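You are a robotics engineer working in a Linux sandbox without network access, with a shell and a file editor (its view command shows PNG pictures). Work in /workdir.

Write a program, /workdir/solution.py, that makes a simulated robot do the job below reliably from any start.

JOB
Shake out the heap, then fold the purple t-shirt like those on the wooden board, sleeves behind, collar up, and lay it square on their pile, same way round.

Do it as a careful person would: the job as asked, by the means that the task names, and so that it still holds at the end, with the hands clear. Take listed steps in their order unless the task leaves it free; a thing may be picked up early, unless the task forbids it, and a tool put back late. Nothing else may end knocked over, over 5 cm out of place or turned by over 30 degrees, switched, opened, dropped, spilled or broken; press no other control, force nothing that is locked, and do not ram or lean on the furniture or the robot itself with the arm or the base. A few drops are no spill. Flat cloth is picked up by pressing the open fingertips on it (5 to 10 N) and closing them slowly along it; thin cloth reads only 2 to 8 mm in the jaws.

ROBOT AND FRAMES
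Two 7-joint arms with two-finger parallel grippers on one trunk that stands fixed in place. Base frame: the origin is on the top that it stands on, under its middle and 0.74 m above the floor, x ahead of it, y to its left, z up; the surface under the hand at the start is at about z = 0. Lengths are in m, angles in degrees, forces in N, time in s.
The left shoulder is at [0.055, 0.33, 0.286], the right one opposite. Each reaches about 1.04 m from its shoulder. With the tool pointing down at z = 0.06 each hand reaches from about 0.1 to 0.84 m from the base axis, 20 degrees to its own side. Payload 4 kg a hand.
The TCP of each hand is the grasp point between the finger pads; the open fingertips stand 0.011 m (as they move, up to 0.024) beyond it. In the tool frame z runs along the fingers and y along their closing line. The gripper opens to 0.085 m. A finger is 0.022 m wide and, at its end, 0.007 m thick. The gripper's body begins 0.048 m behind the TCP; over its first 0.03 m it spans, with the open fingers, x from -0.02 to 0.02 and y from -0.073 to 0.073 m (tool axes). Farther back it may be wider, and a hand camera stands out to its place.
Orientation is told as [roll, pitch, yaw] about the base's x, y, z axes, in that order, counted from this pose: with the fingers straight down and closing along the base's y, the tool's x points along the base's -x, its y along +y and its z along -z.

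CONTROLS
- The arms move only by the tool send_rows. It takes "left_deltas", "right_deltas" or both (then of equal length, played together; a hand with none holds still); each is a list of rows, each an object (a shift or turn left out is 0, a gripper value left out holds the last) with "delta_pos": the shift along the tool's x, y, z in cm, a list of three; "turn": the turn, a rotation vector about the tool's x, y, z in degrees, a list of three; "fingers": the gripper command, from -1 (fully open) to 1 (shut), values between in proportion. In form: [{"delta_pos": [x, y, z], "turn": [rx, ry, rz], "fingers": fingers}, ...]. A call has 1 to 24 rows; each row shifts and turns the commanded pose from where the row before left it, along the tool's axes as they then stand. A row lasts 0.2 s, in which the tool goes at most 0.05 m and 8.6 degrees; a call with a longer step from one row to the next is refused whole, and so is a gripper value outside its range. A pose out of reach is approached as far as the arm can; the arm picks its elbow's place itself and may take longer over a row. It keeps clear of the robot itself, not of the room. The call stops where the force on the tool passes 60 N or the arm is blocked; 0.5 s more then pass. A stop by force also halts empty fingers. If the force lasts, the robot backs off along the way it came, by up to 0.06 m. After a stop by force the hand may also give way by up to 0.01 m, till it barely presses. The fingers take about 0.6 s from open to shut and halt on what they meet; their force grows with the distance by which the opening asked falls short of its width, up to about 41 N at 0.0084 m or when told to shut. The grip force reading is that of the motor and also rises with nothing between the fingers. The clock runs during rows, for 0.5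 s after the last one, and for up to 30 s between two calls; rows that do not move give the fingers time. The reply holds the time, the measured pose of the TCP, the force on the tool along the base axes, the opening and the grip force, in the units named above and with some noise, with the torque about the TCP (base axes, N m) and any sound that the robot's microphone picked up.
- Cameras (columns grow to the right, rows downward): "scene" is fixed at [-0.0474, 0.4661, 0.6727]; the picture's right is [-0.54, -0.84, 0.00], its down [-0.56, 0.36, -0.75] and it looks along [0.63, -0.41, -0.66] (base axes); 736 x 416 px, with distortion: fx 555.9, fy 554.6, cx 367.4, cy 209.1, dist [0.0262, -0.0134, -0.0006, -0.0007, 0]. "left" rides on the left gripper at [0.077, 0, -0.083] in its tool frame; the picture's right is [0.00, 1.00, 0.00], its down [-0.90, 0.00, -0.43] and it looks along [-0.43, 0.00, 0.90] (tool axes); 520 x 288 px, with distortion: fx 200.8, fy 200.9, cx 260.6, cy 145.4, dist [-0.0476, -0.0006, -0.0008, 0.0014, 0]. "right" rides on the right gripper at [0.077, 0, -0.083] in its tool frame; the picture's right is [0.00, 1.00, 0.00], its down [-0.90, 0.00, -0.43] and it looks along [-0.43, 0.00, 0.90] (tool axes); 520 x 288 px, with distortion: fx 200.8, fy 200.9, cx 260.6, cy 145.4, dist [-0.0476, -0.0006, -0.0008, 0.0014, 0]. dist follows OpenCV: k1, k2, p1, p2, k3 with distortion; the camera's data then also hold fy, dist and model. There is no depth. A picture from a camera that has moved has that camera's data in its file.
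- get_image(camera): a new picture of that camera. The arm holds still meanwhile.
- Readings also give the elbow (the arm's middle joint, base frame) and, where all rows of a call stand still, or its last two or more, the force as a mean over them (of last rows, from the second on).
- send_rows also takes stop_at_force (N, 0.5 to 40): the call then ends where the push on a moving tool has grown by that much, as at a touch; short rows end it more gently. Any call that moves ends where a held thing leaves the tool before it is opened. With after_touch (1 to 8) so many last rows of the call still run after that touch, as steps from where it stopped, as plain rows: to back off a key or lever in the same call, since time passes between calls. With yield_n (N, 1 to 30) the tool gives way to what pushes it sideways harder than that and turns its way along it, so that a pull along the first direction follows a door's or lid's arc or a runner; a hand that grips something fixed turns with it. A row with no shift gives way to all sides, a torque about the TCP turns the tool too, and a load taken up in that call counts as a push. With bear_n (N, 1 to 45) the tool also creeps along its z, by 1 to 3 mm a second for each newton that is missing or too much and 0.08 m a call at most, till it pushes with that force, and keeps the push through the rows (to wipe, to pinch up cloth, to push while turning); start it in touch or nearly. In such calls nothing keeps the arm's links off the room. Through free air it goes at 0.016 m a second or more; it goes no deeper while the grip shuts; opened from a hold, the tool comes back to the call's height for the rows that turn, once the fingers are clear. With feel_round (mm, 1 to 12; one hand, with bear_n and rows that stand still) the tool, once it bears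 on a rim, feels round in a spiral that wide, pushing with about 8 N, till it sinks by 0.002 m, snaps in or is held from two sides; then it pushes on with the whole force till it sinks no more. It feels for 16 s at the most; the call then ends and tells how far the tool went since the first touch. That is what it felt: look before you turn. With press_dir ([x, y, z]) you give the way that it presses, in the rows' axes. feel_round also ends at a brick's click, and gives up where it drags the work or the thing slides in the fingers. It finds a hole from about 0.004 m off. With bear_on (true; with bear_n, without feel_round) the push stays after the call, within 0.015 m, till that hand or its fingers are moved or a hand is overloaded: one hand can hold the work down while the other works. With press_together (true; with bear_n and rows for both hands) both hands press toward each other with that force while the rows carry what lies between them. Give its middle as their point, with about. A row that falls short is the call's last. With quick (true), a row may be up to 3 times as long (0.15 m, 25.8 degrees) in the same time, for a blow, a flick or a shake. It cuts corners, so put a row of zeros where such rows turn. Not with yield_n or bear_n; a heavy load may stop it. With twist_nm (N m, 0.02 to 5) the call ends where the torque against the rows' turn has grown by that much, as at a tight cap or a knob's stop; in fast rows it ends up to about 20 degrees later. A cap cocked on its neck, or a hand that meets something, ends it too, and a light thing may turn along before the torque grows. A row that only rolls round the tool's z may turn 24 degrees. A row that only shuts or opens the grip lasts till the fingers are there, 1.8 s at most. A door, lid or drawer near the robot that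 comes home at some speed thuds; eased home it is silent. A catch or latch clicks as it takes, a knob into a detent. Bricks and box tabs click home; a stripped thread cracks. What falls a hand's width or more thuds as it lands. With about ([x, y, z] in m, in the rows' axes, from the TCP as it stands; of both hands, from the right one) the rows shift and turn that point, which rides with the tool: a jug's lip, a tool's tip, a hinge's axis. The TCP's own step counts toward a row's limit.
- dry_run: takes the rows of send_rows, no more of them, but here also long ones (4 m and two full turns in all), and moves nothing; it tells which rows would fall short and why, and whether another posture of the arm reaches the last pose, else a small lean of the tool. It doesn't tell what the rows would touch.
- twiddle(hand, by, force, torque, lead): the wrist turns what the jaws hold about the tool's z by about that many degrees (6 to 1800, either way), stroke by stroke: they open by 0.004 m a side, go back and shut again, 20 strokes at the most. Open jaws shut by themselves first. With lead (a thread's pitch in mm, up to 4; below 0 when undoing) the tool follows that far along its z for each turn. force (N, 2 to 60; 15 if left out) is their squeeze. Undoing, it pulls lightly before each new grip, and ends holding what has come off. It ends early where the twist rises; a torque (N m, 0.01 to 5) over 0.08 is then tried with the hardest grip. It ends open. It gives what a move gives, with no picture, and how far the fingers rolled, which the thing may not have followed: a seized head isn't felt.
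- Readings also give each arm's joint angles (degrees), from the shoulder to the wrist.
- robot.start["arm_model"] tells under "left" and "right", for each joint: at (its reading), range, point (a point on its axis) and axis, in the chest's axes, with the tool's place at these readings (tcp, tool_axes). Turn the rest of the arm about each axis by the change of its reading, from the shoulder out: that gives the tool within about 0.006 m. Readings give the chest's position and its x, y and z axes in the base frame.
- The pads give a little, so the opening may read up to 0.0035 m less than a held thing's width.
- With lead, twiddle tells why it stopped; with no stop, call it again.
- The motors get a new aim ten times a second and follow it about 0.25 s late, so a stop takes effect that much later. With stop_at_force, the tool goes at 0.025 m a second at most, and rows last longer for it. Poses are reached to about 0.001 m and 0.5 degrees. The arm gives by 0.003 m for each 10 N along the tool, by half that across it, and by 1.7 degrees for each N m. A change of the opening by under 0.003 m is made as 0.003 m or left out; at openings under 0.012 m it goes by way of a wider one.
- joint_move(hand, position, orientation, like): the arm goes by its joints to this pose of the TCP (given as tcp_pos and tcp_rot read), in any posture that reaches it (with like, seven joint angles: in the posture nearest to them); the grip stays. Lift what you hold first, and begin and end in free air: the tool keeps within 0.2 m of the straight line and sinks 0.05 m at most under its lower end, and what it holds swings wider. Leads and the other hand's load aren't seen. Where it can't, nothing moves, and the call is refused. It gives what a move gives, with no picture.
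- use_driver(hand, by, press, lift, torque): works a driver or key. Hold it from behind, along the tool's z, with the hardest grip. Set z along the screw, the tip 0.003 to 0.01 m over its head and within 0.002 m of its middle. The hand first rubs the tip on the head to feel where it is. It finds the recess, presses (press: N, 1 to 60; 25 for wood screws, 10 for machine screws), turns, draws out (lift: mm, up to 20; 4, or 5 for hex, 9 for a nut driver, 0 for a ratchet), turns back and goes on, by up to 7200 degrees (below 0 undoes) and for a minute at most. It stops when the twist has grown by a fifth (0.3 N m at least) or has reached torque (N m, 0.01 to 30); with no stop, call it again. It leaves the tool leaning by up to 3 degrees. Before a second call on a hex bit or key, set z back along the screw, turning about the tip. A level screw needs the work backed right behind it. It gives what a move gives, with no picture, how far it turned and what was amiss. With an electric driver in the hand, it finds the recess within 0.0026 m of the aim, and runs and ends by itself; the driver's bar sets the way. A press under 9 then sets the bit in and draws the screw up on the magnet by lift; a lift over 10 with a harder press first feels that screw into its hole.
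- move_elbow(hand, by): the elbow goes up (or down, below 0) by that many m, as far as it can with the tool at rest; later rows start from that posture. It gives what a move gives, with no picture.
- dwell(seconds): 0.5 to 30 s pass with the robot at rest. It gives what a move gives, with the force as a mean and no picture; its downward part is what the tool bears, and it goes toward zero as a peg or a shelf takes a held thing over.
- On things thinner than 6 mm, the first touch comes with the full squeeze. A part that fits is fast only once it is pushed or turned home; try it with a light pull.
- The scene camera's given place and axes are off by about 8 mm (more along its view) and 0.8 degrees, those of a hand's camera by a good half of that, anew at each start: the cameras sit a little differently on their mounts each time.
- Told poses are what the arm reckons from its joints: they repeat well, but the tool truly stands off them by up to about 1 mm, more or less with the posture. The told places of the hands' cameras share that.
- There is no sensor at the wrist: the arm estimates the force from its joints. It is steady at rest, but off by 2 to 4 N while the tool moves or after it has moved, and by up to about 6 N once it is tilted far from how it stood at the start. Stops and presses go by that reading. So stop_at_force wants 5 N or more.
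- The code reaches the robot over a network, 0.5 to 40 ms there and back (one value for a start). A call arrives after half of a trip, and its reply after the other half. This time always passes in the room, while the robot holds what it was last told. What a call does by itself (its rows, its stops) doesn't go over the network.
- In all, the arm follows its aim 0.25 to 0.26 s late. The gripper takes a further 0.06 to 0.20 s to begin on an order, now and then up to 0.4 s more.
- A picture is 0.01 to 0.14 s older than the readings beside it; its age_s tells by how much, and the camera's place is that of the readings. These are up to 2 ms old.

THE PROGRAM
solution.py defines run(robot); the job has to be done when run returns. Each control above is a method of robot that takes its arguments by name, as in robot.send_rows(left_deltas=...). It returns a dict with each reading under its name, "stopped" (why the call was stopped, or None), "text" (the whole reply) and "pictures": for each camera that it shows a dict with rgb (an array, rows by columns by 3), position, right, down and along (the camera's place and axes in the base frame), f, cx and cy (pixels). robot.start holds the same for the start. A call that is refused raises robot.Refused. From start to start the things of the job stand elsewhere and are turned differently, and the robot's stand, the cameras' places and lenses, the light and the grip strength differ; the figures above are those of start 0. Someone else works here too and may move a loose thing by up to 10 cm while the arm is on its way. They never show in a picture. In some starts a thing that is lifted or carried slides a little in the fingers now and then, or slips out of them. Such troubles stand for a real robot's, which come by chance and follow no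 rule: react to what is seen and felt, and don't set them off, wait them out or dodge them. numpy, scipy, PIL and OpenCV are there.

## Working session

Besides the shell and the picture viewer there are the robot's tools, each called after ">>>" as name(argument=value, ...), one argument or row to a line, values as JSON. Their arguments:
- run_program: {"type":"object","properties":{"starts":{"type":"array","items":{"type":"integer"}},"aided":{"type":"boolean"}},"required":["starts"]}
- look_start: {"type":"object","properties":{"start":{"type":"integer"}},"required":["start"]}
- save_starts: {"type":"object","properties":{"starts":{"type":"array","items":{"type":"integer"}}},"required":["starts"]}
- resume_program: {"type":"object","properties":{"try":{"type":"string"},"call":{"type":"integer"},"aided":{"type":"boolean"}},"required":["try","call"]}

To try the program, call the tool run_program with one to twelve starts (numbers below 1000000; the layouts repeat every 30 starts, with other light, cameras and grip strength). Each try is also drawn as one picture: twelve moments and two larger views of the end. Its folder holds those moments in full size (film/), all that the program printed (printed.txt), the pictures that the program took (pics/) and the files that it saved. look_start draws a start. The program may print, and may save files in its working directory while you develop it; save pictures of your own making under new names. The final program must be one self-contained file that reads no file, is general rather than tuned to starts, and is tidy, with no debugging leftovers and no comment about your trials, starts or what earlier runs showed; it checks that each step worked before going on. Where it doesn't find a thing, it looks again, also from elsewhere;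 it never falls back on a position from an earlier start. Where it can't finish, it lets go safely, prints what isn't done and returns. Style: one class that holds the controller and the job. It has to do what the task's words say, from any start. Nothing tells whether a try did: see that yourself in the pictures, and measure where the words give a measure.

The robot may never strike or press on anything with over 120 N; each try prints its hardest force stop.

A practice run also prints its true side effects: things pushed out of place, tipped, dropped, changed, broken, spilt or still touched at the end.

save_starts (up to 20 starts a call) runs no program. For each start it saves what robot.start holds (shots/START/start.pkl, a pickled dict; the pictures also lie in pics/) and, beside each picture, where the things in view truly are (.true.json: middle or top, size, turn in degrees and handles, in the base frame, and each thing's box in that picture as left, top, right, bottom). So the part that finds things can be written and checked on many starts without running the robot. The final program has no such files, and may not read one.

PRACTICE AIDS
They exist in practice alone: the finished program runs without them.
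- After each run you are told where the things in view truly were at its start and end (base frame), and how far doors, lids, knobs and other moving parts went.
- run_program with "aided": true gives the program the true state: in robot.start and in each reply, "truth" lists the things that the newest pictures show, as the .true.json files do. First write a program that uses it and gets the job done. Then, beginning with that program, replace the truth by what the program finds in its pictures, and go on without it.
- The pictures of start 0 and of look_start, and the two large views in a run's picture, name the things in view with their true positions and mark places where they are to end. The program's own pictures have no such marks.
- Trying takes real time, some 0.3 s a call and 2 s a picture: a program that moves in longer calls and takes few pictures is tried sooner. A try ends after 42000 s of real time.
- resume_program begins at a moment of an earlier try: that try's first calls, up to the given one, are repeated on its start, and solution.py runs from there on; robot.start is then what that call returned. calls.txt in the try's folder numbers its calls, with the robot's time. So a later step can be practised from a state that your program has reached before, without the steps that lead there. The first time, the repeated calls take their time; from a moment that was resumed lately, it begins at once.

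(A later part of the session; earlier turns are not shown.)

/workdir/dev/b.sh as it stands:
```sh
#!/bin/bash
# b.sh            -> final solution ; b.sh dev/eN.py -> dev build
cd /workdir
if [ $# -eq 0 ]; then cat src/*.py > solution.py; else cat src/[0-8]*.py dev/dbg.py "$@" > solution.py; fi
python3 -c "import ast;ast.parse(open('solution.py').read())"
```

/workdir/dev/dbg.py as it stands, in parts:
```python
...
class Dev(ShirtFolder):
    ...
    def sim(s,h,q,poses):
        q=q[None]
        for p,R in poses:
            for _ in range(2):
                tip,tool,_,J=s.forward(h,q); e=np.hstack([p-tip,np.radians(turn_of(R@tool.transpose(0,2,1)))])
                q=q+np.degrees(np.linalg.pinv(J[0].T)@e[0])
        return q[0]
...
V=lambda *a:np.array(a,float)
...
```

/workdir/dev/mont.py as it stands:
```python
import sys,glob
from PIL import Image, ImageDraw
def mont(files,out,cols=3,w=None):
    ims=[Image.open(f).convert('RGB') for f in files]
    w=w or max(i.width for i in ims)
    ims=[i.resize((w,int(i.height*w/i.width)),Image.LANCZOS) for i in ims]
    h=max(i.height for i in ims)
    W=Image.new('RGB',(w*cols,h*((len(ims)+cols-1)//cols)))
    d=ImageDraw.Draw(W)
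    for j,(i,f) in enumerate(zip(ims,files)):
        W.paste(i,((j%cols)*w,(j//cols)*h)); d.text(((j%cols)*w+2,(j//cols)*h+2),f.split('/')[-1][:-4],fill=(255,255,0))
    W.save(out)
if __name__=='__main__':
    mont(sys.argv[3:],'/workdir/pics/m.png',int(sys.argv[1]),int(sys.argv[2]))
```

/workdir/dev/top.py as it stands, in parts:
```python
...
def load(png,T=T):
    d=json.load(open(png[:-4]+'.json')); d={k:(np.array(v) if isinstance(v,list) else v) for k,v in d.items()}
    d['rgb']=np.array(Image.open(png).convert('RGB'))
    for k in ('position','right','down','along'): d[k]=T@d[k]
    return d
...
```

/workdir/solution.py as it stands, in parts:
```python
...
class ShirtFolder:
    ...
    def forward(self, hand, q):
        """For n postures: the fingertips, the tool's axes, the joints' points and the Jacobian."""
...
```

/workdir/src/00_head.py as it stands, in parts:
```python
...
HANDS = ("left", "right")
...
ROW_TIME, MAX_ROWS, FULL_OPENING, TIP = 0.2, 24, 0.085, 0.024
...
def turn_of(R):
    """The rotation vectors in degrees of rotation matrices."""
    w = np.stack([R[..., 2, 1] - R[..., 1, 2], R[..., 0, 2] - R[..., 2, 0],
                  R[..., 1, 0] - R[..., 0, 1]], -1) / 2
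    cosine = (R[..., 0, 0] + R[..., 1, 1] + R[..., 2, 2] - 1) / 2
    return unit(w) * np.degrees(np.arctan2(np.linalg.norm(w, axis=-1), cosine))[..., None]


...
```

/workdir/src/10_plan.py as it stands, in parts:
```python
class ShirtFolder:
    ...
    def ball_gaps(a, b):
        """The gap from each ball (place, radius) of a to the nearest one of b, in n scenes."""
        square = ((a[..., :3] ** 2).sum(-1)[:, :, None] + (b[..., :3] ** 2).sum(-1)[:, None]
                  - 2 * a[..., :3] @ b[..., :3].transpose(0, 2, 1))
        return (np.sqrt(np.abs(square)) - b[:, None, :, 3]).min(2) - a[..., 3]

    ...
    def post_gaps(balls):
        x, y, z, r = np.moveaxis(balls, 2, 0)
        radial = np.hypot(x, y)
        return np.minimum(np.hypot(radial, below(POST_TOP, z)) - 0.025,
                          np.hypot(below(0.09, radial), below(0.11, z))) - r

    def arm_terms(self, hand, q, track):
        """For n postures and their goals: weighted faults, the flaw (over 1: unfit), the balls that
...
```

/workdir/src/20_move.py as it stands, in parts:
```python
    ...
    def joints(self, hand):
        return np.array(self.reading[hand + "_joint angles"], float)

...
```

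```bash
cd /workdir; for s in 0 1 2 8 5; do echo "== $s"; cat runs/011_start$s/log.txt | cut -c1-260; done
```

```text
== 0
walls [0.502 0.584] 43.99999999999999
  plan flaw 0.60 cost 142 tries 2 in 1.2s
#1 t4.7 rt8 send l[-0.012  0.346  0.167] q[-124, -21, -126, 125, -15, 66, -45] Fz0.1 w0.0604 r[0.205 0.3   0.299] q[52, 25, 0, 75, -1, 77, 129] Fz0.6 w0.0851  
#2 t7.5 rt19 send l[0.241 0.316 0.042] q[-128, -41, -157, 107, -21, 39, 52] Fz-0.7 w0.0604 r[0.239 0.16  0.286] q[49, 11, -2, 98, 0, 75, 130] Fz3.1 w0.0851  
  ctrl off left [ 3. -1.  4. -0. -4.  1.  4.]
#3 t10.4 rt72 send l[0.242 0.315 0.028] q[-126, -43, -154, 107, -26, 38, 56] Fz5.4 w0.0029  
  ctrl off left [ 3. -1.  4. -0. -4.  2.  3.]
  mended 0.41
#4 t12.3 rt107 send l[0.221 0.283 0.174] q[-120, -23, -141, 112, -35, 52, 17] Fz-0.3 w0.0029 r[0.22  0.246 0.398] q[45, 7, -3, 85, -8, 73, 141] Fz0.2 w0.0851  left hand out of reach, approached as far as the arm can: row 5 (row 5: the arm would meet the other 
  ctrl off left [-26. -16. -15.  15. -16. -20. 101.]
  ctrl off right [  5. -16. -10.  19.   7.  13.  20.]
knot 39/40 Llwall5:1.6 Llim6:0.8 Lmid6:0.6 Lmid2:0.6
  File "solution.py", line 629, in play
    super().play(*a,**k)
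    ~~~~~~~~~~~~^^^^^^^^
  File "solution.py", line 509, in play
    self.move({hand: list(zip(P, R))[1:2 * count + 1] for hand, (P, R) in poses.items()},
    ~~~~~~~~~^^^^^^^^^^^^^^^^^^^^^^^^^^^^^^^^^^^^^^^^^^^^^^^^^^^^^^^^^^^^^^^^^^^^^^^^^^^^
              speed, spin, ease, lasts[:2 * count], openings)
              ^^^^^^^^^^^^^^^^^^^^^^^^^^^^^^^^^^^^^^^^^^^^^^^
  File "solution.py", line 487, in move
    raise Setback("a move was cut short: %s" % (self.reading["stopped"] or "out of reach"))
<run_path>.Setback: a move was cut short: out of reach

== 1
walls [0.498 0.694] 45.00000000000001
  plan flaw 0.60 cost 133 tries 1 in 0.6s
#1 t4.5 rt20 send l[0.233 0.419 0.042] q[23, 39, -4, 106, 4, 33, -136] Fz0.2 w0.0605 r[0.29  0.288 0.267] q[46, 25, 2, 81, 1, 74, 133] Fz-0.5 w0.0853  
#2 t6.8 rt62 send l[0.235 0.42  0.029] q[24, 41, -3, 107, 4, 31, -136] Fz3.6 w0.0032  
#3 t11.2 rt137 send l[0.202 0.256 0.311] q[44, 6, -26, 107, 32, 63, -14] Fz-3.1 w0.0032 r[0.176 0.414 0.31 ] q[52, 31, 0, 66, -6, 68, 123] Fz-0.3 w0.0853  
#4 t15.2 rt196 send l[0.183 0.186 0.901] q[17, 5, 15, 30, -86, 99, 79] Fz-1.4 w0.0032 r[0.237 0.32  0.267] q[51, 28, 2, 77, 0, 73, 128] Fz-1.8 w0.0853  
#5 t16.5 rt211 send l[0.183 0.21  0.924] q[2, 18, 13, 1, -101, 101, 63] Fz-1.3 w0.0032  left hand out of reach, approached as far as the arm can: row 2 (row 2: joint 4 at its end (1 is at the shoulder); short by 0.009 m and 0.0 degrees)
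  ctrl off left [-55.  11. -64. -31.   6.  -5. -16.]
#6 t20.1 rt258 send l[0.262 0.102 0.725] q[47, -1, 10, 63, -51, 76, 97] Fz0.2 w0.0032 r[0.121 0.277 0.258] q[59, 27, -4, 80, 1, 73, 127] Fz-0.7 w0.0853  
#7 t23.6 rt301 send l[-0.035  0.309  0.567] q[44, -37, 33, 93, -26, 98, 115] Fz-1.7 w0.0032 r[0.212 0.314 0.257] q[52, 29, 0, 78, 0, 73, 127] Fz-1.2 w0.0853  
  ctrl off left [ 4. -2. -0.  0.  2. -2. -3.]
  plan flaw 0.60 cost 11 tries 1 in 0.2s
#8 t26.0 rt325 send l[-0.035  0.308  0.567] q[42, -38, 31, 94, -25, 96, 114] Fz-1.5 w0.0032 r[0.274 0.089 0.302] q[32, -11, 22, 128, -35, 63, 97] Fz-0.5 w0.0853  
#9 pic right own [[0.117, 0.198, 0.002], [0.023, 0.247, 0.031], [-0.021, 0.317, 0.549], [0.107, 0.078, 0.001]] neck [-0.016  0.325  0.192] open 0.14
  plan flaw 0.60 cost 139 tries 5 in 3.0s
#10 t31.9 rt393 send l[-0.034  0.304  0.569] q[35, -37, 20, 90, -19, 98, 112] Fz-2.4 w0.0032 r[0.105 0.207 0.042] q[70, 42, -1, 100, 7, 46, 22] Fz0.0 w0.0505  
#11 t35.0 rt449 send r[0.104 0.21  0.032] q[70, 43, -2, 100, 7, 44, 22] Fz11.5 w0.0081  
#12 t39.3 rt531 send l[0.003 0.377 0.389] q[-10, -1, -58, 100, 23, 101, 129] Fz3.7 w0.0032 r[ 0.367 -0.05   0.681] q[64, -41, -15, 85, 44, 97, 69] Fz-9.1 w0.0059 stopped in row 17 (right hand): the arm was blocked; the commanded pose is now the measured one 
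  ctrl off right [  2.   1.  -0.   0. -14.   1.  -1.]
knot 21/37 Rp0:-1.3 LR0:-0.8 span0:0.8 Rrwall10:0.8
  File "solution.py", line 629, in play
    super().play(*a,**k)
    ~~~~~~~~~~~~^^^^^^^^
  File "solution.py", line 509, in play
    self.move({hand: list(zip(P, R))[1:2 * count + 1] for hand, (P, R) in poses.items()},
    ~~~~~~~~~^^^^^^^^^^^^^^^^^^^^^^^^^^^^^^^^^^^^^^^^^^^^^^^^^^^^^^^^^^^^^^^^^^^^^^^^^^^^
              speed, spin, ease, lasts[:2 * count], openings)
              ^^^^^^^^^^^^^^^^^^^^^^^^^^^^^^^^^^^^^^^^^^^^^^^
  File "solution.py", line 487, in move
    raise Setback("a move was cut short: %s" % (self.reading["stopped"] or "out of reach"))
<run_path>.Setback: a move was cut short: stopped in row 17 (right hand): the arm was blocked; the commanded pose is now the measured one

== 2
walls [0.54  0.432] 45.00000000000001
  plan flaw 0.60 cost 248 tries 1 in 0.6s
#1 t4.7 rt16 send l[0.274 0.161 0.04 ] q[42, 39, -15, 122, 59, -1, 147] Fz0.8 w0.0603 r[0.343 0.276 0.374] q[36, 12, -7, 83, 10, 72, 129] Fz0.7 w0.0852  
  ctrl off left [ 0. -0.  0.  0.  3. -0. -4.]
  posture off [ 0. -0.  0.  0.  4. -0. -4. -0.  0. -1. -0.  1.  0. -0.]
#2 t7.1 rt68 send l[0.277 0.161 0.03 ] q[47, 40, -8, 122, 59, -5, 146] Fz11.4 w0.0057  
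#3 t11.7 rt143 send l[0.179 0.165 0.895] q[-15, -32, -30, 61, 151, -54, 137] Fz1.0 w0.0048 r[0.368 0.294 0.387] q[30, 12, -6, 80, 2, 71, 127] Fz0.3 w0.0852  
  ctrl off left [-5. -1.  2. -1. -8. -2.  4.]
#4 t14.2 rt172 send l[0.179 0.164 0.895] q[-16, -33, -30, 62, 150, -54, 138] Fz0.0 w0.0048  
#5 t19.7 rt227 send l[0.232 0.1   0.855] q[-83, -47, 17, 48, 61, -107, 136] Fz0.7 w0.0048 r[0.423 0.28  0.405] q[26, 11, -3, 80, 2, 71, 127] Fz-0.1 w0.0852  left hand out of reach, approached as far as the arm can: row 4 (row 4: the arm would meet the robot's 
  ctrl off left [-64. -10.  59. -32. -86. -50.   4.]
knot 9/19 Lq60:1.4 Lp1:1.2 Lpost18:0.8 LR4:0.8
  File "solution.py", line 629, in play
    super().play(*a,**k)
    ~~~~~~~~~~~~^^^^^^^^
  File "solution.py", line 509, in play
    self.move({hand: list(zip(P, R))[1:2 * count + 1] for hand, (P, R) in poses.items()},
    ~~~~~~~~~^^^^^^^^^^^^^^^^^^^^^^^^^^^^^^^^^^^^^^^^^^^^^^^^^^^^^^^^^^^^^^^^^^^^^^^^^^^^
              speed, spin, ease, lasts[:2 * count], openings)
              ^^^^^^^^^^^^^^^^^^^^^^^^^^^^^^^^^^^^^^^^^^^^^^^
  File "solution.py", line 487, in move
    raise Setback("a move was cut short: %s" % (self.reading["stopped"] or "out of reach"))
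<run_path>.Setback: a move was cut short: out of reach

== 8
walls [0.494 0.48 ] 45.00000000000001
  plan flaw 0.79 cost 233 tries 3 in 1.8s
#1 t6.0 rt15 send l[0.166 0.18  0.042] q[-102, -36, -147, 124, -48, 30, -97] Fz-2.9 w0.0605 r[0.223 0.36  0.347] q[51, 29, 1, 61, 0, 83, 126] Fz-1.4 w0.0852  
#2 t8.9 rt71 send l[0.168 0.179 0.029] q[-103, -38, -148, 124, -51, 29, -94] Fz4.9 w0.0041  
#3 t12.8 rt133 send l[0.197 0.3   0.422] q[-67, -11, -72, 95, -40, 83, -164] Fz-0.5 w0.0036 r[0.368 0.369 0.307] q[39, 32, 6, 64, -2, 79, 124] Fz0.2 w0.0852  
  ctrl off left [-6. -3. -1. -0. -3.  3.  3.]
#4 t15.8 rt166 send l[0.196 0.3   0.422] q[-68, -11, -72, 95, -40, 83, -164] Fz-1.4 w0.0036 r[0.366 0.369 0.31 ] q[13, 40, -52, 62, 34, 85, 102] Fz0.2 w0.0852 stopped in row 1 (right hand): the arm was blocked (upper arm on something outside); the commanded po
  ctrl off left [-30.   9. -53.  32.  53.  -4.  -6.]
  ctrl off right [-31.  12. -55.  -2.  34.  -2. -25.]
knot 0/30 LR2:1.3 Lmid6:0.6 Lp1:0.6 Lmid5:0.5
  File "solution.py", line 629, in play
    super().play(*a,**k)
    ~~~~~~~~~~~~^^^^^^^^
  File "solution.py", line 509, in play
    self.move({hand: list(zip(P, R))[1:2 * count + 1] for hand, (P, R) in poses.items()},
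    ~~~~~~~~~^^^^^^^^^^^^^^^^^^^^^^^^^^^^^^^^^^^^^^^^^^^^^^^^^^^^^^^^^^^^^^^^^^^^^^^^^^^^
              speed, spin, ease, lasts[:2 * count], openings)
              ^^^^^^^^^^^^^^^^^^^^^^^^^^^^^^^^^^^^^^^^^^^^^^^
  File "solution.py", line 487, in move
    raise Setback("a move was cut short: %s" % (self.reading["stopped"] or "out of reach"))
<run_path>.Setback: a move was cut short: stopped in row 1 (right hand): the arm was blocked (upper arm on something outside); the commanded pose is now the measured one

== 5
walls [0.544 0.634] 45.00000000000001
  plan flaw 0.60 cost 213 tries 1 in 0.6s
#1 t4.7 rt21 send l[0.249 0.346 0.042] q[18, 40, -21, 109, 18, 30, -146] Fz-2.4 w0.0605 r[0.292 0.233 0.281] q[42, 18, 0, 90, -1, 73, 131] Fz0.0 w0.0853  
#2 t7.5 rt77 send l[0.251 0.346 0.029] q[20, 42, -19, 110, 18, 27, -146] Fz4.7 w0.0031  
#3 t12.3 rt147 send l[0.183 0.183 0.896] q[-8, -14, -9, 64, -84, 80, -159] Fz-3.8 w0.0031 r[0.329 0.299 0.319] q[40, 19, 2, 82, -1, 71, 129] Fz0.5 w0.0853  
#4 t15.0 rt177 send l[0.183 0.183 0.896] q[-8, -14, -9, 64, -84, 79, -158] Fz-6.6 w0.0031  
#5 t20.1 rt241 send l[0.281 0.05  0.744] q[26, -15, -47, 93, -112, -20, -159] Fz-2.7 w0.0028 r[0.376 0.211 0.314] q[34, 11, 5, 93, -1, 71, 130] Fz-1.3 w0.0853  
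  ctrl off left [ 40.  20.   3.  -0. -41. -42.  62.]
#6 t24.2 rt283 send l[-0.041  0.304  0.556] q[77, -73, 0, 120, -157, -59, -136] Fz-5.1 w0.0028 r[0.256 0.303 0.29 ] q[47, 23, -1, 81, 1, 71, 128] Fz0.5 w0.0853  
  plan flaw 0.60 cost 37 tries 1 in 0.2s
#7 t26.4 rt303 send l[-0.04   0.304  0.552] q[76, -80, 1, 129, -154, -47, -138] Fz-4.2 w0.0028 r[0.298 0.089 0.296] q[15, -4, 16, 126, -40, 70, 114] Fz0.3 w0.0853  
#8 pic right own [[0.18, 0.132, 0.002], [-0.1, 0.272, 0.021], [-0.018, 0.314, 0.545], [0.193, 0.26, 0.001]] neck [0.024 0.204 0.199] open 0.16
  plan flaw 0.60 cost 270 tries 1 in 0.6s
#9 t30.8 rt344 send l[-0.04   0.304  0.553] q[74, -79, -2, 129, -151, -48, -136] Fz-3.7 w0.0028 r[0.168 0.142 0.042] q[61, 37, -7, 116, 14, 37, 15] Fz-0.3 w0.0505  
#10 t33.7 rt381 send r[0.167 0.143 0.029] q[62, 38, -7, 116, 14, 35, 14] Fz12.5 w0.0037  
#11 t38.4 rt444 send l[-0.139  0.392  0.617] q[69, -80, -12, 113, -139, -71, -19] Fz-1.4 w0.0028 r[ 0.385 -0.128  0.634] q[26, -43, -7, 80, 23, 101, 54] Fz1.9 w0.0037  
#12 t41.0 rt473 send l[-0.138  0.393  0.617] q[68, -80, -11, 113, -139, -70, -18] Fz-4.5 w0.0028 r[ 0.385 -0.126  0.633] q[26, -43, -6, 80, 23, 101, 54] Fz-0.9 w0.0037  
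#13 pic scene own [[0.431, -0.122, 0.616], [0.204, 0.075, 0.307], [-0.117, 0.395, 0.631], [0.268, -0.028, 0.292]] neck [0.052 0.249 0.329] open 0.15
#14 t45.4 rt534 send l[0.152 0.431 0.074] q[41, 29, 8, 128, -140, -21, -10] Fz-0.1 w0.0028 r[0.439 0.157 0.104] q[25, 30, 0, 110, 8, 45, 48] Fz1.7 w0.0031  
#15 t47.0 rt550 send l[0.152 0.431 0.074] q[41, 29, 8, 128, -140, -21, -10] Fz-0.3 w0.0301 r[0.439 0.157 0.104] q[25, 30, 0, 111, 8, 45, 48] Fz1.3 w0.0304  
  plan flaw 0.60 cost 37 tries 1 in 0.2s
#16 t51.2 rt572 send l[0.07  0.259 0.414] q[92, -36, 13, 118, -154, -68, 133] Fz-2.0 w0.0853 r[0.268 0.015 0.442] q[22, -36, -6, 110, -11, 79, 12] Fz-0.1 w0.0853  
  ctrl off left [ 4. -1.  1.  0.  2. -1. -3.]
#17 pic left own [[0.502, 0.16, 0.002], [0.265, 0.125, 0.006], [0.176, 0.452, 0.009], [0.354, 0.049, 0.001]] neck [0.132 0.337 0.002] open 0.24
#18 pic right own [[0.502, 0.16, 0.002], [0.265, 0.125, 0.006], [0.176, 0.452, 0.009], [0.354, 0.049, 0.001]] neck [0.132 0.337 0.002] open 0.24
```

```bash
cd /workdir; ls runs/011_start5/pics runs/011_start5/film; cat dev/top.py; cat runs/011_start0/calls.txt; cat runs/011_start8/calls.txt; ls runs/011_start8
```

```text
runs/011_start5/film:
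00_0s.png
01_7s.png
02_15s.png
03_15s.png
04_20s.png
05_26s.png
06_34s.png
07_41s.png
08_41s.png
09_41s.png
10_47s.png
11_51s.png

runs/011_start5/pics:
000_left.json
000_left.png
000_right.json
000_right.png
000_scene.json
000_scene.png
012_right.json
012_right.png
019_scene.json
019_scene.png
024_left.json
024_left.png
025_right.json
025_right.png
import sys,json,numpy as np,cv2
from PIL import Image
g={}; exec(open('/workdir/src/00_head.py').read(),g); globals().update(g)
T=turn(45*UP)
def load(png,T=T):
    d=json.load(open(png[:-4]+'.json')); d={k:(np.array(v) if isinstance(v,list) else v) for k,v in d.items()}
    d['rgb']=np.array(Image.open(png).convert('RGB'))
    for k in ('position','right','down','along'): d[k]=T@d[k]
    return d
def top(c,z=.004,x=(-.15,.56),y=(-.2,.6),res=.0015,grid=True):
    xs=np.arange(x[0],x[1],res); ys=np.arange(y[1],y[0],-res); A,B=np.meshgrid(xs,ys)
    uv=project(c,np.stack([A,B,A*0+z],-1)).astype(np.float32)
    im=cv2.remap(c['rgb'],uv[...,0],uv[...,1],cv2.INTER_CUBIC)
    if grid:
        for a in np.arange(-1,1,.1):
            i=int(round((a-x[0])/res)); j=int(round((y[1]-a)/res))
            if 0<=i<im.shape[1]: im[::3,i]=(0,255,255); cv2.putText(im,'%.1f'%a,(i+2,12),0,.4,(255,255,0))
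            if 0<=j<im.shape[0]: im[j,::3]=(0,255,255); cv2.putText(im,'%.1f'%a,(2,j-2),0,.4,(255,255,0))
    return im
if __name__=='__main__':
    import os
    kw=eval('dict(%s)'%os.environ.get('K','')); n=int(os.environ.get('C',3))
    ims=[top(load(f),**kw) for f in sys.argv[1:]]
    for im,f in zip(ims,sys.argv[1:]): cv2.putText(im,f.split('/')[-3][4:]+' '+f.split('/')[-1][:-4],(30,im.shape[0]-6),0,.45,(255,255,255))
    ims+=[ims[0]*0]*(-len(ims)%min(n,len(ims)))
    Image.fromarray(np.vstack([np.hstack(ims[i:i+n]) for i in range(0,len(ims),n)])).save('/workdir/pics/t.png')
1 4.7 s send_rows
2 7.5 s send_rows
3 10.4 s send_rows
4 12.3 s send_rows
1 6.0 s send_rows
2 8.9 s send_rows
3 12.8 s send_rows
4 15.8 s send_rows
calls.txt
film
film.png
log.txt
pics
printed.txt
solution.py
```

View /workdir/runs/011_start12/film.png

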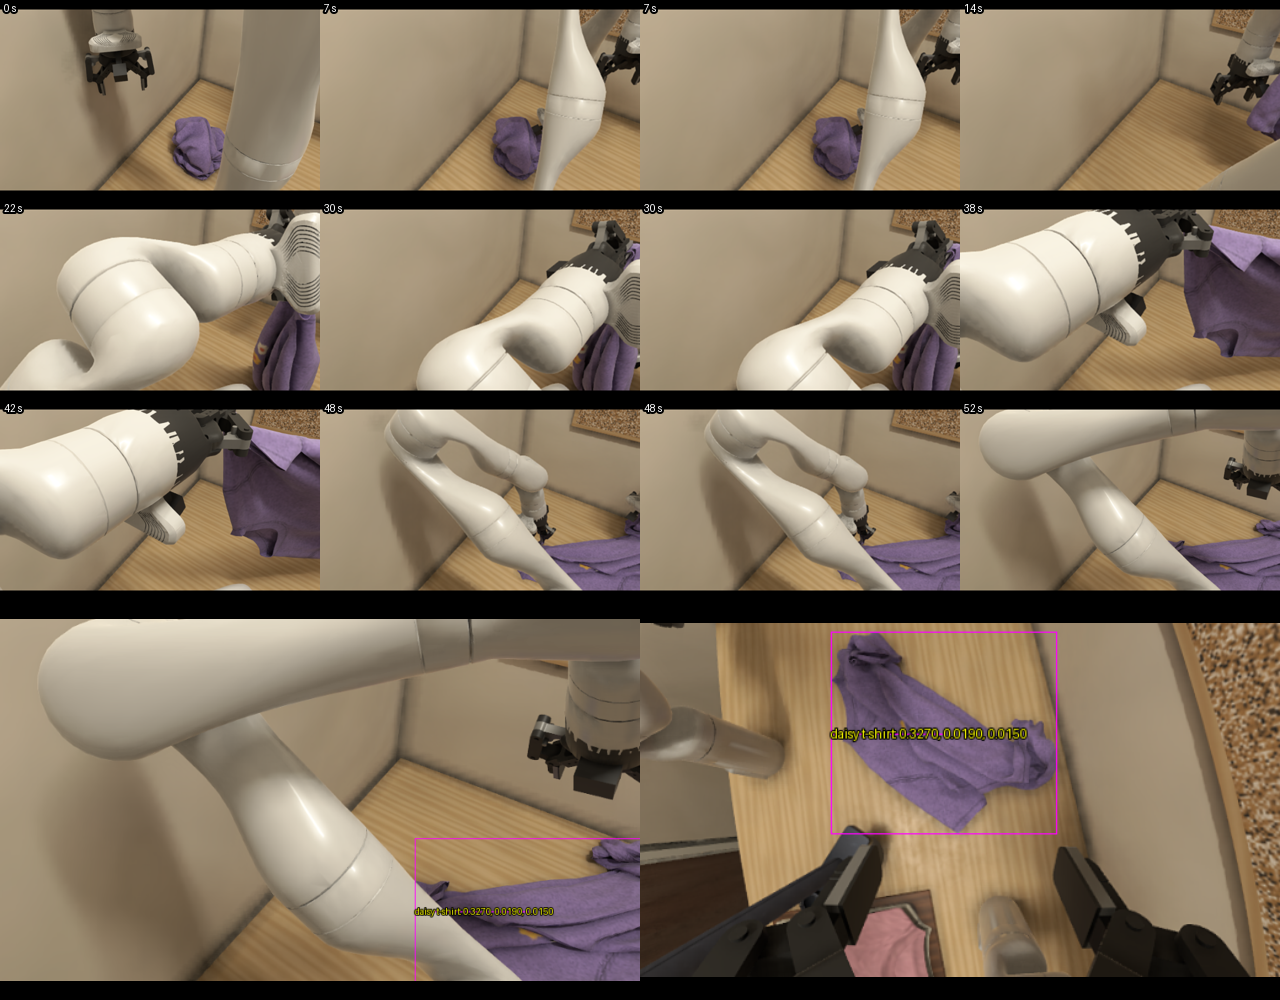

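```bash
cd /workdir; for s in 5 12 3 10; do ls runs/011_start$s/pics/*.png | tail -2; done > /tmp/l.txt; cat /tmp/l.txt; K="res=.002" C=4 python3 dev/top.py $(cat /tmp/l.txt); python3 dev/mont.py 2 640 runs/011_start{5,12,3,10}/pics/0[12]*_scene.png; for s in 12 3 10; do echo == $s; grep -E "ctrl off|posture off|reach|pic |mended" runs/011_start$s/log.txt | cut -c1-200; done
```

```text
runs/011_start5/pics/024_left.png
runs/011_start5/pics/025_right.png
runs/011_start12/pics/023_left.png
runs/011_start12/pics/024_right.png
runs/011_start3/pics/024_left.png
runs/011_start3/pics/025_right.png
runs/011_start10/pics/026_left.png
runs/011_start10/pics/027_right.png
== 12
#8 pic right own [[0.14, 0.028, 0.002], [0.04, 0.168, 0.035], [-0.022, 0.317, 0.539], [0.202, 0.138, 0.013]] neck [-0.002  0.166  0.213] open 0.15
#13 pic scene own [[0.402, -0.121, 0.617], [0.192, 0.053, 0.306], [-0.119, 0.399, 0.64], [0.249, 0.075, 0.133]] neck [0.003 0.321 0.282] open 0.16
  ctrl off left [ 3. -1. -1.  0.  2. -2. -3.]
#17 pic left own [[0.443, 0.209, 0.002], [0.249, 0.102, 0.006], [0.175, 0.44, 0.001], [0.233, 0.064, 0.004]] neck [0.023 0.348 0.002] open 0.34
#18 pic right own [[0.443, 0.209, 0.002], [0.249, 0.102, 0.006], [0.175, 0.44, 0.001], [0.233, 0.064, 0.004]] neck [0.023 0.348 0.002] open 0.34
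== 3
#8 pic right own [[0.281, 0.151, 0.002], [0.063, 0.212, 0.045], [-0.036, 0.296, 0.541], [0.207, 0.134, 0.001]] neck [-0.034  0.302  0.193] open 0.13
#13 pic scene own [[0.436, -0.16, 0.615], [0.244, 0.112, 0.283], [-0.105, 0.365, 0.609], [0.18, -0.033, 0.157]] neck [-0.002  0.267  0.277] open 0.2
#17 pic left own [[0.483, 0.127, 0.072], [0.296, 0.131, 0.002], [0.205, 0.431, 0.012], [0.228, -0.003, 0.001]] neck [0.044 0.311 0.002] open 0.35
#18 pic right own [[0.483, 0.127, 0.072], [0.296, 0.131, 0.002], [0.205, 0.431, 0.012], [0.228, -0.003, 0.001]] neck [0.044 0.311 0.002] open 0.35
== 10
#7 pic right own [[0.177, 0.122, 0.002], [0.083, 0.233, 0.044], [-0.029, 0.298, 0.544], [0.157, 0.12, 0.002]] neck [-0.051  0.308  0.198] open 0.14
  ctrl off right [ 3.  0.  3.  0. -0.  1. -0.]
  mended 0.52
#13 pic scene own [[0.433, 0.001, 0.747], [0.288, 0.048, 0.361], [0.022, 0.392, 0.264], [0.419, 0.005, 0.753]] neck [0.26  0.158 0.432] open 0.15
#19 pic left own [[0.183, -0.001, 0.091], [0.327, -0.076, 0.002], [-0.021, 0.341, 0.014], [0.176, 0.018, 0.071]] neck [0.178 0.058 0.012] open 0.23
#20 pic right own [[0.183, -0.001, 0.091], [0.327, -0.076, 0.002], [-0.021, 0.341, 0.014], [0.176, 0.018, 0.071]] neck [0.178 0.058 0.012] open 0.23
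```

View /workdir/pics/t.png

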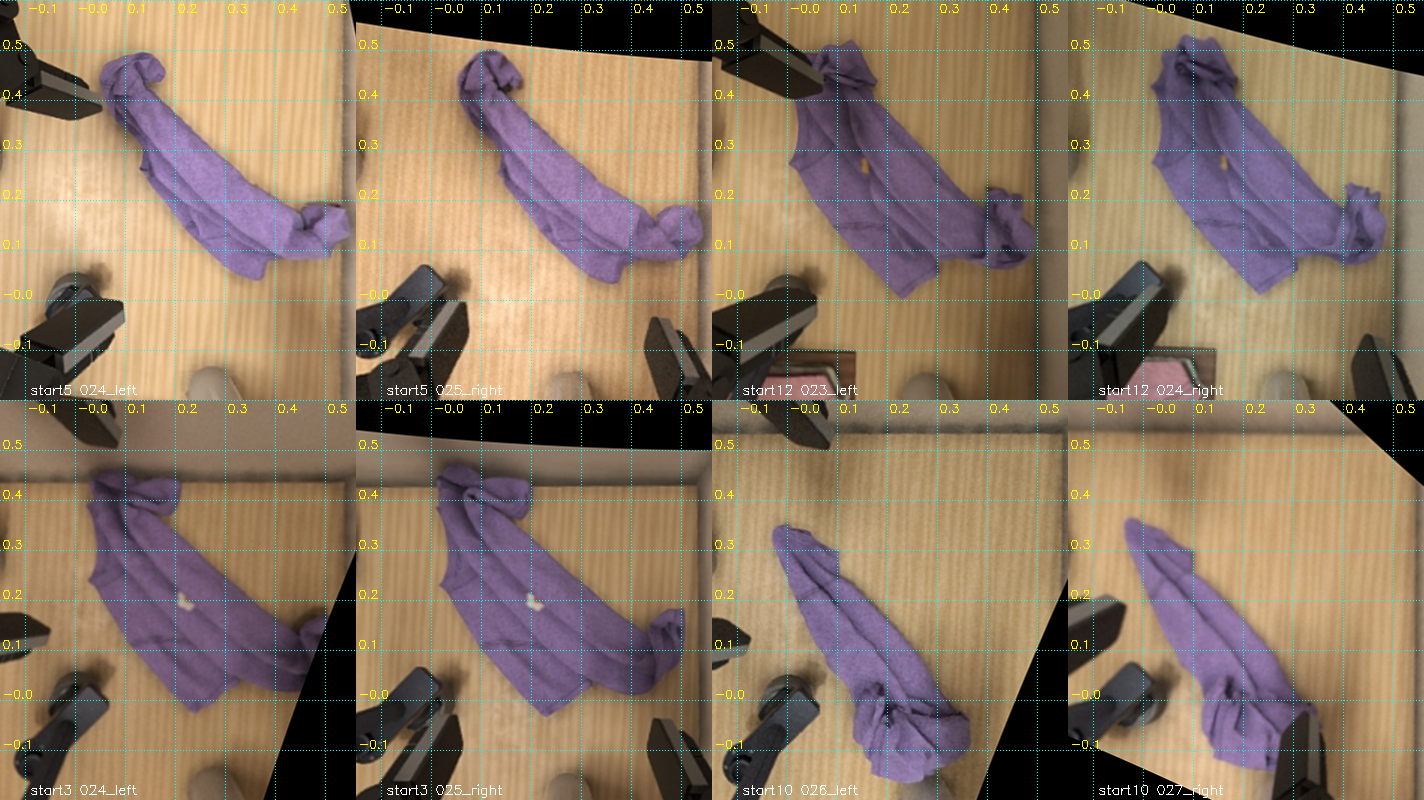

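```bash
cd /workdir
cat > dev/c1.py <<'EOF'
def rows_to(c,h,poses):
    out=[]; p0,R0=c.aim[h]
    for p,R in poses:
        out.append({"delta_pos":(100*R0.T@(p-p0-TIP*(R-R0)[:,2])).tolist(),"turn":turn_of(R0.T@R).tolist()}); p0,R0=p,R
    return out
def gaps(c,qs):
    tr=dict(p=np.zeros((1,3)),R=np.eye(3)[None],p_weight=np.zeros((1,3)),R_weight=np.zeros((1,3,2)),hang=np.zeros((1,1)),floor=np.zeros((1,1)))
    b=[c.arm_terms(h,q[None],tr)[2] for h,q in zip(HANDS,qs)]
    g=c.ball_gaps(b[0],b[1])[0]; i=g.argmin(); j=c.ball_gaps(b[1],b[0])[0].argmin()
    s=f'arms {g.min():.3f} ({i},{j})'
    for h,x in zip('LR',b):
        g=c.post_gaps(x[:,4:])[0]; s+=f' {h}post {g.min():.3f}({g.argmin()+4})'
        g=c.ball_gaps(x[:,13:],x[:,:7])[0]; s+=f' {h}self {g.min():.3f}({g.argmin()+13})'
    return s
def dry(c,name,ends,n=24):
    P={h:[(c.aim[h][0]+(V(*e)-c.aim[h][0])*t,c.aim[h][1]) for t in np.arange(1,n+1)/n] for h,e in ends.items()}
    L=c.robot.r.dry_run(**{h+'_deltas':rows_to(c,h,P[h]) for h in P})
    print('==',name,list(L.keys())[:8]); print(L['text'][:700])
    q={h:c.joints(h) for h in HANDS}
    for k in range(n):
        for h in P: q[h]=c.sim(h,q[h],[P[h][k]])
        g=gaps(c,[q[h] for h in HANDS])
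        if min(float(x.split('(')[0]) for x in g.split() if x[0] in '0-')<.07: print('   ',k+1,g)
def exp(robot):
    c=Dev(robot)
    l,r=c.aim['left'][0],c.aim['right'][0]; print(l,r)
    dry(c,'left to right',{'left':r})
    dry(c,'both follow',{'left':r,'right':r+V(.2,-.1,0)})
    dry(c,'both follow2',{'right':l,'left':l+V(-.2,.05,0)})
    dry(c,'right to post',{'right':V(0,0,.3)})
    dry(c,'right to own',{'right':V(.276,-.191,.1)})
EOF
dev/b.sh dev/c1.py
```

```text
(no output)
```

>>> run_program(
  starts=[0],
)

```text
start 0: the program ran to its end; ended at 1 s after 5 calls; force stops 0; side effects: none; picture: runs/012_start0/film.png
truly, at the start (base frame, m): daisy t-shirt middle [0.36, 0.194, 0.044], its own corners (two of the hem, then the upper outer ends) [[0.3, 0.12, 0.004], [0.354, 0.215, 0.002], [0.396, 0.046, 0.012], [0.269, 0.186, 0.001]], the middle of its top edge [0.46, 0.251, 0.004], 12% lying open
truly, at the end (base frame, m): daisy t-shirt middle [0.36, 0.194, 0.044], its own corners (two of the hem, then the upper outer ends) [[0.3, 0.12, 0.004], [0.354, 0.215, 0.002], [0.396, 0.046, 0.012], [0.269, 0.186, 0.001]], the middle of its top edge [0.46, 0.251, 0.004], 12% lying open
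```

```bash
cd /workdir; cat runs/012_start0/log.txt
```

```text
walls [0.502 0.584] 43.99999999999999
[-0.012  0.46   0.275] [0.226 0.301 0.265]
== left to right ['stopped', 'text', 'left hand would fall short', 'pictures']
left hand would fall short: row 16, 17, 18, 19, 20, 21, 22, 23, 24 (row 16: the arm would meet the other arm; short by 0.01 m and 0.0 degrees; no clear posture reaches the last pose from here; it does with the tool turned by [-30.0, 0.0, 0.0] degrees about the base axes)
    2 arms 0.132 (16,15) Lpost 0.066(8) Lself 0.112(18) Rpost 0.164(9) Rself 0.260(20)
    3 arms 0.120 (16,15) Lpost 0.059(8) Lself 0.114(18) Rpost 0.164(9) Rself 0.260(20)
    4 arms 0.109 (16,15) Lpost 0.052(8) Lself 0.116(18) Rpost 0.164(9) Rself 0.260(20)
    5 arms 0.097 (16,15) Lpost 0.046(8) Lself 0.119(18) Rpost 0.164(9) Rself 0.260(20)
    6 arms 0.085 (16,15) Lpost 0.040(8) Lself 0.122(18) Rpost 0.164(9) Rself 0.260(20)
    7 arms 0.073 (16,15) Lpost 0.034(8) Lself 0.126(18) Rpost 0.164(9) Rself 0.260(20)
    8 arms 0.061 (16,15) Lpost 0.029(8) Lself 0.130(18) Rpost 0.164(9) Rself 0.260(20)
    9 arms 0.050 (16,15) Lpost 0.023(8) Lself 0.132(18) Rpost 0.164(9) Rself 0.260(20)
    10 arms 0.038 (16,15) Lpost 0.018(8) Lself 0.135(18) Rpost 0.164(9) Rself 0.260(20)
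    11 arms 0.026 (16,15) Lpost 0.013(8) Lself 0.138(18) Rpost 0.164(9) Rself 0.260(20)
    12 arms 0.015 (16,15) Lpost 0.009(8) Lself 0.142(18) Rpost 0.164(9) Rself 0.260(20)
    13 arms 0.003 (16,15) Lpost 0.005(8) Lself 0.145(18) Rpost 0.164(9) Rself 0.260(20)
    14 arms -0.008 (16,15) Lpost 0.001(8) Lself 0.150(18) Rpost 0.164(9) Rself 0.260(20)
    15 arms -0.019 (16,15) Lpost -0.002(8) Lself 0.154(18) Rpost 0.164(9) Rself 0.260(20)
    16 arms -0.028 (16,15) Lpost -0.005(8) Lself 0.159(18) Rpost 0.164(9) Rself 0.260(20)
    17 arms -0.034 (16,15) Lpost -0.007(8) Lself 0.164(18) Rpost 0.164(9) Rself 0.260(20)
    18 arms -0.034 (16,15) Lpost -0.009(8) Lself 0.168(19) Rpost 0.164(9) Rself 0.260(20)
    19 arms -0.037 (20,19) Lpost -0.011(8) Lself 0.170(19) Rpost 0.164(9) Rself 0.260(20)
    20 arms -0.042 (13,13) Lpost -0.012(8) Lself 0.173(19) Rpost 0.164(9) Rself 0.260(20)
    21 arms -0.054 (13,13) Lpost -0.012(8) Lself 0.175(19) Rpost 0.164(9) Rself 0.260(20)
    22 arms -0.066 (13,13) Lpost -0.012(8) Lself 0.178(19) Rpost 0.164(9) Rself 0.260(20)
    23 arms -0.078 (13,13) Lpost -0.012(8) Lself 0.181(19) Rpost 0.164(9) Rself 0.260(20)
    24 arms -0.089 (13,13) Lpost -0.011(8) Lself 0.185(19) Rpost 0.164(9) Rself 0.260(20)
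== both follow ['stopped', 'text', 'every row is in reach', 'pictures']
every row is in reach
    2 arms 0.151 (16,15) Lpost 0.066(8) Lself 0.112(18) Rpost 0.170(9) Rself 0.255(20)
    3 arms 0.149 (16,15) Lpost 0.059(8) Lself 0.114(18) Rpost 0.174(9) Rself 0.253(20)
    4 arms 0.146 (16,15) Lpost 0.052(8) Lself 0.116(18) Rpost 0.177(9) Rself 0.251(20)
    5 arms 0.144 (16,15) Lpost 0.046(8) Lself 0.119(18) Rpost 0.180(9) Rself 0.248(20)
    6 arms 0.141 (16,15) Lpost 0.040(8) Lself 0.122(18) Rpost 0.183(9) Rself 0.246(20)
    7 arms 0.139 (16,15) Lpost 0.034(8) Lself 0.126(18) Rpost 0.186(9) Rself 0.244(20)
    8 arms 0.136 (16,15) Lpost 0.029(8) Lself 0.130(18) Rpost 0.189(9) Rself 0.242(20)
    9 arms 0.134 (16,15) Lpost 0.023(8) Lself 0.132(18) Rpost 0.192(9) Rself 0.240(20)
    10 arms 0.131 (16,15) Lpost 0.018(8) Lself 0.135(18) Rpost 0.195(9) Rself 0.238(20)
    11 arms 0.129 (16,15) Lpost 0.013(8) Lself 0.138(18) Rpost 0.197(9) Rself 0.236(20)
    12 arms 0.126 (16,15) Lpost 0.009(8) Lself 0.142(18) Rpost 0.200(9) Rself 0.235(20)
    13 arms 0.124 (16,15) Lpost 0.005(8) Lself 0.145(18) Rpost 0.203(9) Rself 0.233(20)
    14 arms 0.121 (16,15) Lpost 0.001(8) Lself 0.150(18) Rpost 0.205(9) Rself 0.231(20)
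    15 arms 0.119 (16,15) Lpost -0.002(8) Lself 0.154(18) Rpost 0.208(9) Rself 0.230(20)
    16 arms 0.117 (16,15) Lpost -0.005(8) Lself 0.159(18) Rpost 0.210(9) Rself 0.229(20)
    17 arms 0.114 (16,15) Lpost -0.007(8) Lself 0.164(18) Rpost 0.213(9) Rself 0.227(20)
    18 arms 0.112 (16,15) Lpost -0.009(8) Lself 0.168(19) Rpost 0.215(9) Rself 0.226(20)
    19 arms 0.110 (16,15) Lpost -0.011(8) Lself 0.170(19) Rpost 0.217(9) Rself 0.225(20)
    20 arms 0.107 (16,15) Lpost -0.012(8) Lself 0.173(19) Rpost 0.220(9) Rself 0.224(20)
    21 arms 0.105 (16,15) Lpost -0.012(8) Lself 0.175(19) Rpost 0.222(9) Rself 0.224(20)
    22 arms 0.103 (16,15) Lpost -0.012(8) Lself 0.178(19) Rpost 0.224(9) Rself 0.223(20)
    23 arms 0.101 (16,15) Lpost -0.012(8) Lself 0.181(19) Rpost 0.226(9) Rself 0.222(20)
    24 arms 0.099 (16,15) Lpost -0.011(8) Lself 0.185(19) Rpost 0.229(9) Rself 0.222(20)
== both follow2 ['stopped', 'text', 'right hand would fall short', 'pictures']
right hand would fall short: row 19, 20, 21, 22, 23, 24 (row 19: joint 4 at its end (1 is at the shoulder); short by 0.003 m and 0.0 degrees; no clear posture reaches the last pose from here; it does with the tool turned by [30.0, 0.0, 0.0] degrees about the base axes)
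== right to post ['stopped', 'text', 'right hand would fall short', 'pictures']
right hand would fall short: row 22, 23, 24 (row 22: the arm would meet the robot's body; short by 0.004 m and 0.0 degrees; no clear posture reaches the last pose from here; it does with the tool turned by [0.0, 15.0, 0.0] degrees about the base axes)
    12 arms 0.063 (8,13) Lpost 0.080(8) Lself 0.111(18) Rpost 0.064(18) Rself 0.229(20)
    13 arms 0.054 (8,13) Lpost 0.080(8) Lself 0.111(18) Rpost 0.048(18) Rself 0.229(20)
    14 arms 0.046 (8,13) Lpost 0.080(8) Lself 0.111(18) Rpost 0.033(18) Rself 0.228(20)
    15 arms 0.040 (8,13) Lpost 0.080(8) Lself 0.111(18) Rpost 0.017(18) Rself 0.228(20)
    16 arms 0.035 (8,13) Lpost 0.080(8) Lself 0.111(18) Rpost 0.002(18) Rself 0.228(20)
    17 arms 0.032 (8,13) Lpost 0.080(8) Lself 0.111(18) Rpost -0.013(18) Rself 0.226(16)
    18 arms 0.031 (8,13) Lpost 0.080(8) Lself 0.111(18) Rpost -0.027(18) Rself 0.223(16)
    19 arms 0.032 (8,13) Lpost 0.080(8) Lself 0.111(18) Rpost -0.037(18) Rself 0.220(16)
    20 arms 0.035 (8,13) Lpost 0.080(8) Lself 0.111(18) Rpost -0.036(20) Rself 0.218(16)
    21 arms 0.039 (8,13) Lpost 0.080(8) Lself 0.111(18) Rpost -0.029(20) Rself 0.216(16)
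    22 arms 0.046 (8,13) Lpost 0.080(8) Lself 0.111(18) Rpost -0.038(13) Rself 0.215(16)
    23 arms 0.053 (8,13) Lpost 0.080(8) Lself 0.111(18) Rpost -0.054(13) Rself 0.215(16)
    24 arms 0.062 (8,13) Lpost 0.080(8) Lself 0.111(18) Rpost -0.070(13) Rself 0.216(16)
== right to own ['stopped', 'text', 'right hand would fall short', 'pictures']
right hand would fall short: row 18, 19, 20, 21, 22, 23, 24 (row 18: joint 4 at its end (1 is at the shoulder); short by 0.018 m and 0.0 degrees; no clear posture reaches the last pose from here)
    15 arms 0.278 (8,13) Lpost 0.080(8) Lself 0.111(18) Rpost 0.148(19) Rself 0.062(20)
    16 arms 0.292 (8,13) Lpost 0.080(8) Lself 0.111(18) Rpost 0.154(19) Rself 0.041(20)
    17 arms 0.306 (8,13) Lpost 0.080(8) Lself 0.111(18) Rpost 0.160(15) Rself 0.020(20)
    18 arms 0.321 (8,13) Lpost 0.080(8) Lself 0.111(18) Rpost 0.159(15) Rself -0.000(20)
    19 arms 0.337 (8,13) Lpost 0.080(8) Lself 0.111(18) Rpost 0.160(15) Rself -0.019(20)
    20 arms 0.353 (8,13) Lpost 0.080(8) Lself 0.111(18) Rpost 0.163(15) Rself -0.037(20)
    21 arms 0.369 (8,13) Lpost 0.080(8) Lself 0.111(18) Rpost 0.168(15) Rself -0.049(20)
    22 arms 0.386 (8,13) Lpost 0.080(8) Lself 0.111(18) Rpost 0.174(15) Rself -0.051(20)
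    23 arms 0.404 (8,13) Lpost 0.080(8) Lself 0.111(18) Rpost 0.182(15) Rself -0.071(21)
    24 arms 0.421 (8,13) Lpost 0.080(8) Lself 0.111(18) Rpost 0.192(15) Rself -0.091(21)
```

```bash
cd /workdir; cat dev/fake.py; cat dev/f.sh; cat > /tmp/g.py <<'EOF'
import pickle,sys,os
os.environ['FAKE']='1'
exec(open('/workdir/solution.py').read())
class R: pass
r=R(); r.Refused=Exception; r.start=pickle.load(open('/workdir/shots/0/start.pkl','rb'))
c=Dev(r)
for ql,qr in [([-120,-23,-141,112,-35,52,17],[45,7,-3,85,-8,73,141]),([-126,-43,-154,107,-26,38,56],[49,11,-2,98,0,75,130]),([-67,-11,-72,95,-40,83,-164],[39,32,6,64,-2,79,124]),([-83,-47,17,48,61,-107,136],[26,11,-3,80,2,71,127])]:
    print(gaps(c,[V(*ql),V(*qr)]))
    for h,q in zip(HANDS,(ql,qr)): print(c.forward(h,V(*q)[None])[2][0][[1,3,5,6]].round(2).tolist())
EOF
python3 /tmp/g.py
```

```text
# kinematics-only stand-in to check motion plans
import sys,pickle; sys.path.insert(0,'/workdir/dev')
from lib import *
class Fake:
    class Refused(Exception): pass
    def __init__(s,i=0,q=None):
        s.start=pickle.load(open(f'/workdir/shots/{i}/start.pkl','rb')); s.L=dict(s.start); s.arm={h:Arm(h) for h in HANDS}
        s.start['truth']=json.load(open(f'/workdir/shots/{i}/pics/000_left.true.json'))['things']
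        if q:
            for h in q: s.set(h,np.array(q[h],float))
            s.start.update(s.L)
        s.cmd={h:(np.array(s.L[h+'_tcp_pos']),Rm(*s.L[h+'_tcp_rot'])) for h in HANDS}
    def set(s,h,q):
        t,R,_,_=s.arm[h].fk(q); s.L[h+'_tcp_pos']=list(t); s.L[h+'_tcp_rot']=list(rpy(R)); s.L[h+'_joint angles']=list(q)
    def send_rows(s,left_deltas=None,right_deltas=None,**kw):
        s.L=dict(s.L); s.L['text']=''
        for h,rows in (('left',left_deltas),('right',right_deltas)):
            if not rows: continue
            p,R=s.cmd[h]; q=s.L[h+'_joint angles']
            for r in rows:
                k=3 if kw.get('quick') else 1
                assert np.linalg.norm(r['delta_pos'])<=5*k and np.linalg.norm(r['turn'])<=8.6*k,r
                p=p+R@np.array(r['delta_pos'])/100; R=R@Rot.from_rotvec(np.radians(r['turn'])).as_matrix()
                q,ok=s.arm[h].ik(p,R,q)
                if not ok: s.L['text']='out of reach'; p,R=s.arm[h].fk(q)[:2]; break
            s.cmd[h]=(p,R); s.set(h,q)
        s.L['time_s']=round(s.L['time_s']+.5+.2*len(left_deltas or right_deltas),1)
        return s.L
    def joint_move(s,hand,position,orientation,like=None):
        q,ok=s.arm[hand].ik(np.array(position),Rm(*orientation),like,200)
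        s.L=dict(s.L); s.set(hand,q); s.cmd[hand]=s.arm[hand].fk(q)[:2]; return s.L
    def move_elbow(s,**k): return s.L
    def dwell(s,seconds): return s.L
    def get_image(s,camera): return s.start
if __name__=='__main__':
    import os; os.environ['FAKE']='1'
    g={}; exec(open('/workdir/solution.py').read(),g); g['run'](Fake(int(sys.argv[1]),eval(sys.argv[2]) if len(sys.argv)>2 else None))
#!/bin/bash
# f.sh L... : fake-run solution.py, summary
export OMP_NUM_THREADS=1 OPENBLAS_NUM_THREADS=1; cd /workdir
one(){ echo "L$1 $(python3 dev/fake.py $1 2>&1 | grep -E "plan f|knot|ERR|off|mend|NOTE|Error" | grep -v '^ *File' | cut -c1-110 | tr '\n' ';' | sed 's/  plan flaw//g;s/ cost / c/g;s/ tries / n/g;s/ in / /g')"; }
export -f one; printf '%s\n' "$@" | xargs -P2 -I{} bash -c 'one {}'
walls [0.502 0.584] 43.99999999999999
arms 0.016 (13,15) Lpost 0.125(8) Lself 0.200(13) Rpost 0.196(18) Rself 0.242(20)
[[-0.19, 0.27, 0.29], [-0.03, 0.22, 0.67], [0.18, 0.34, 0.47], [0.2, 0.31, 0.31]]
[[0.28, -0.2, 0.29], [0.28, -0.14, 0.7], [0.26, 0.17, 0.69], [0.24, 0.21, 0.53]]
arms 0.028 (11,21) Lpost 0.142(8) Lself 0.214(13) Rpost 0.167(18) Rself 0.202(20)
[[-0.19, 0.27, 0.29], [0.1, 0.21, 0.59], [0.25, 0.31, 0.34], [0.25, 0.32, 0.17]]
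[[0.28, -0.2, 0.29], [0.27, -0.12, 0.7], [0.24, 0.18, 0.6], [0.24, 0.17, 0.43]]
arms 0.072 (14,18) Lpost 0.160(8) Lself 0.202(19) Rpost 0.212(9) Rself 0.292(20)
[[-0.19, 0.28, 0.29], [-0.16, 0.2, 0.7], [0.08, 0.39, 0.69], [0.15, 0.34, 0.54]]
[[0.28, -0.2, 0.29], [0.31, 0.03, 0.64], [0.37, 0.33, 0.61], [0.37, 0.35, 0.44]]
arms 0.148 (14,11) Lpost -0.050(9) Lself 0.350(13) Rpost 0.234(9) Rself 0.266(20)
[[-0.19, 0.28, 0.29], [-0.01, 0.03, 0.57], [-0.06, -0.01, 0.88], [0.1, 0.05, 0.87]]
[[0.28, -0.2, 0.29], [0.3, -0.12, 0.7], [0.39, 0.18, 0.69], [0.41, 0.23, 0.53]]
```

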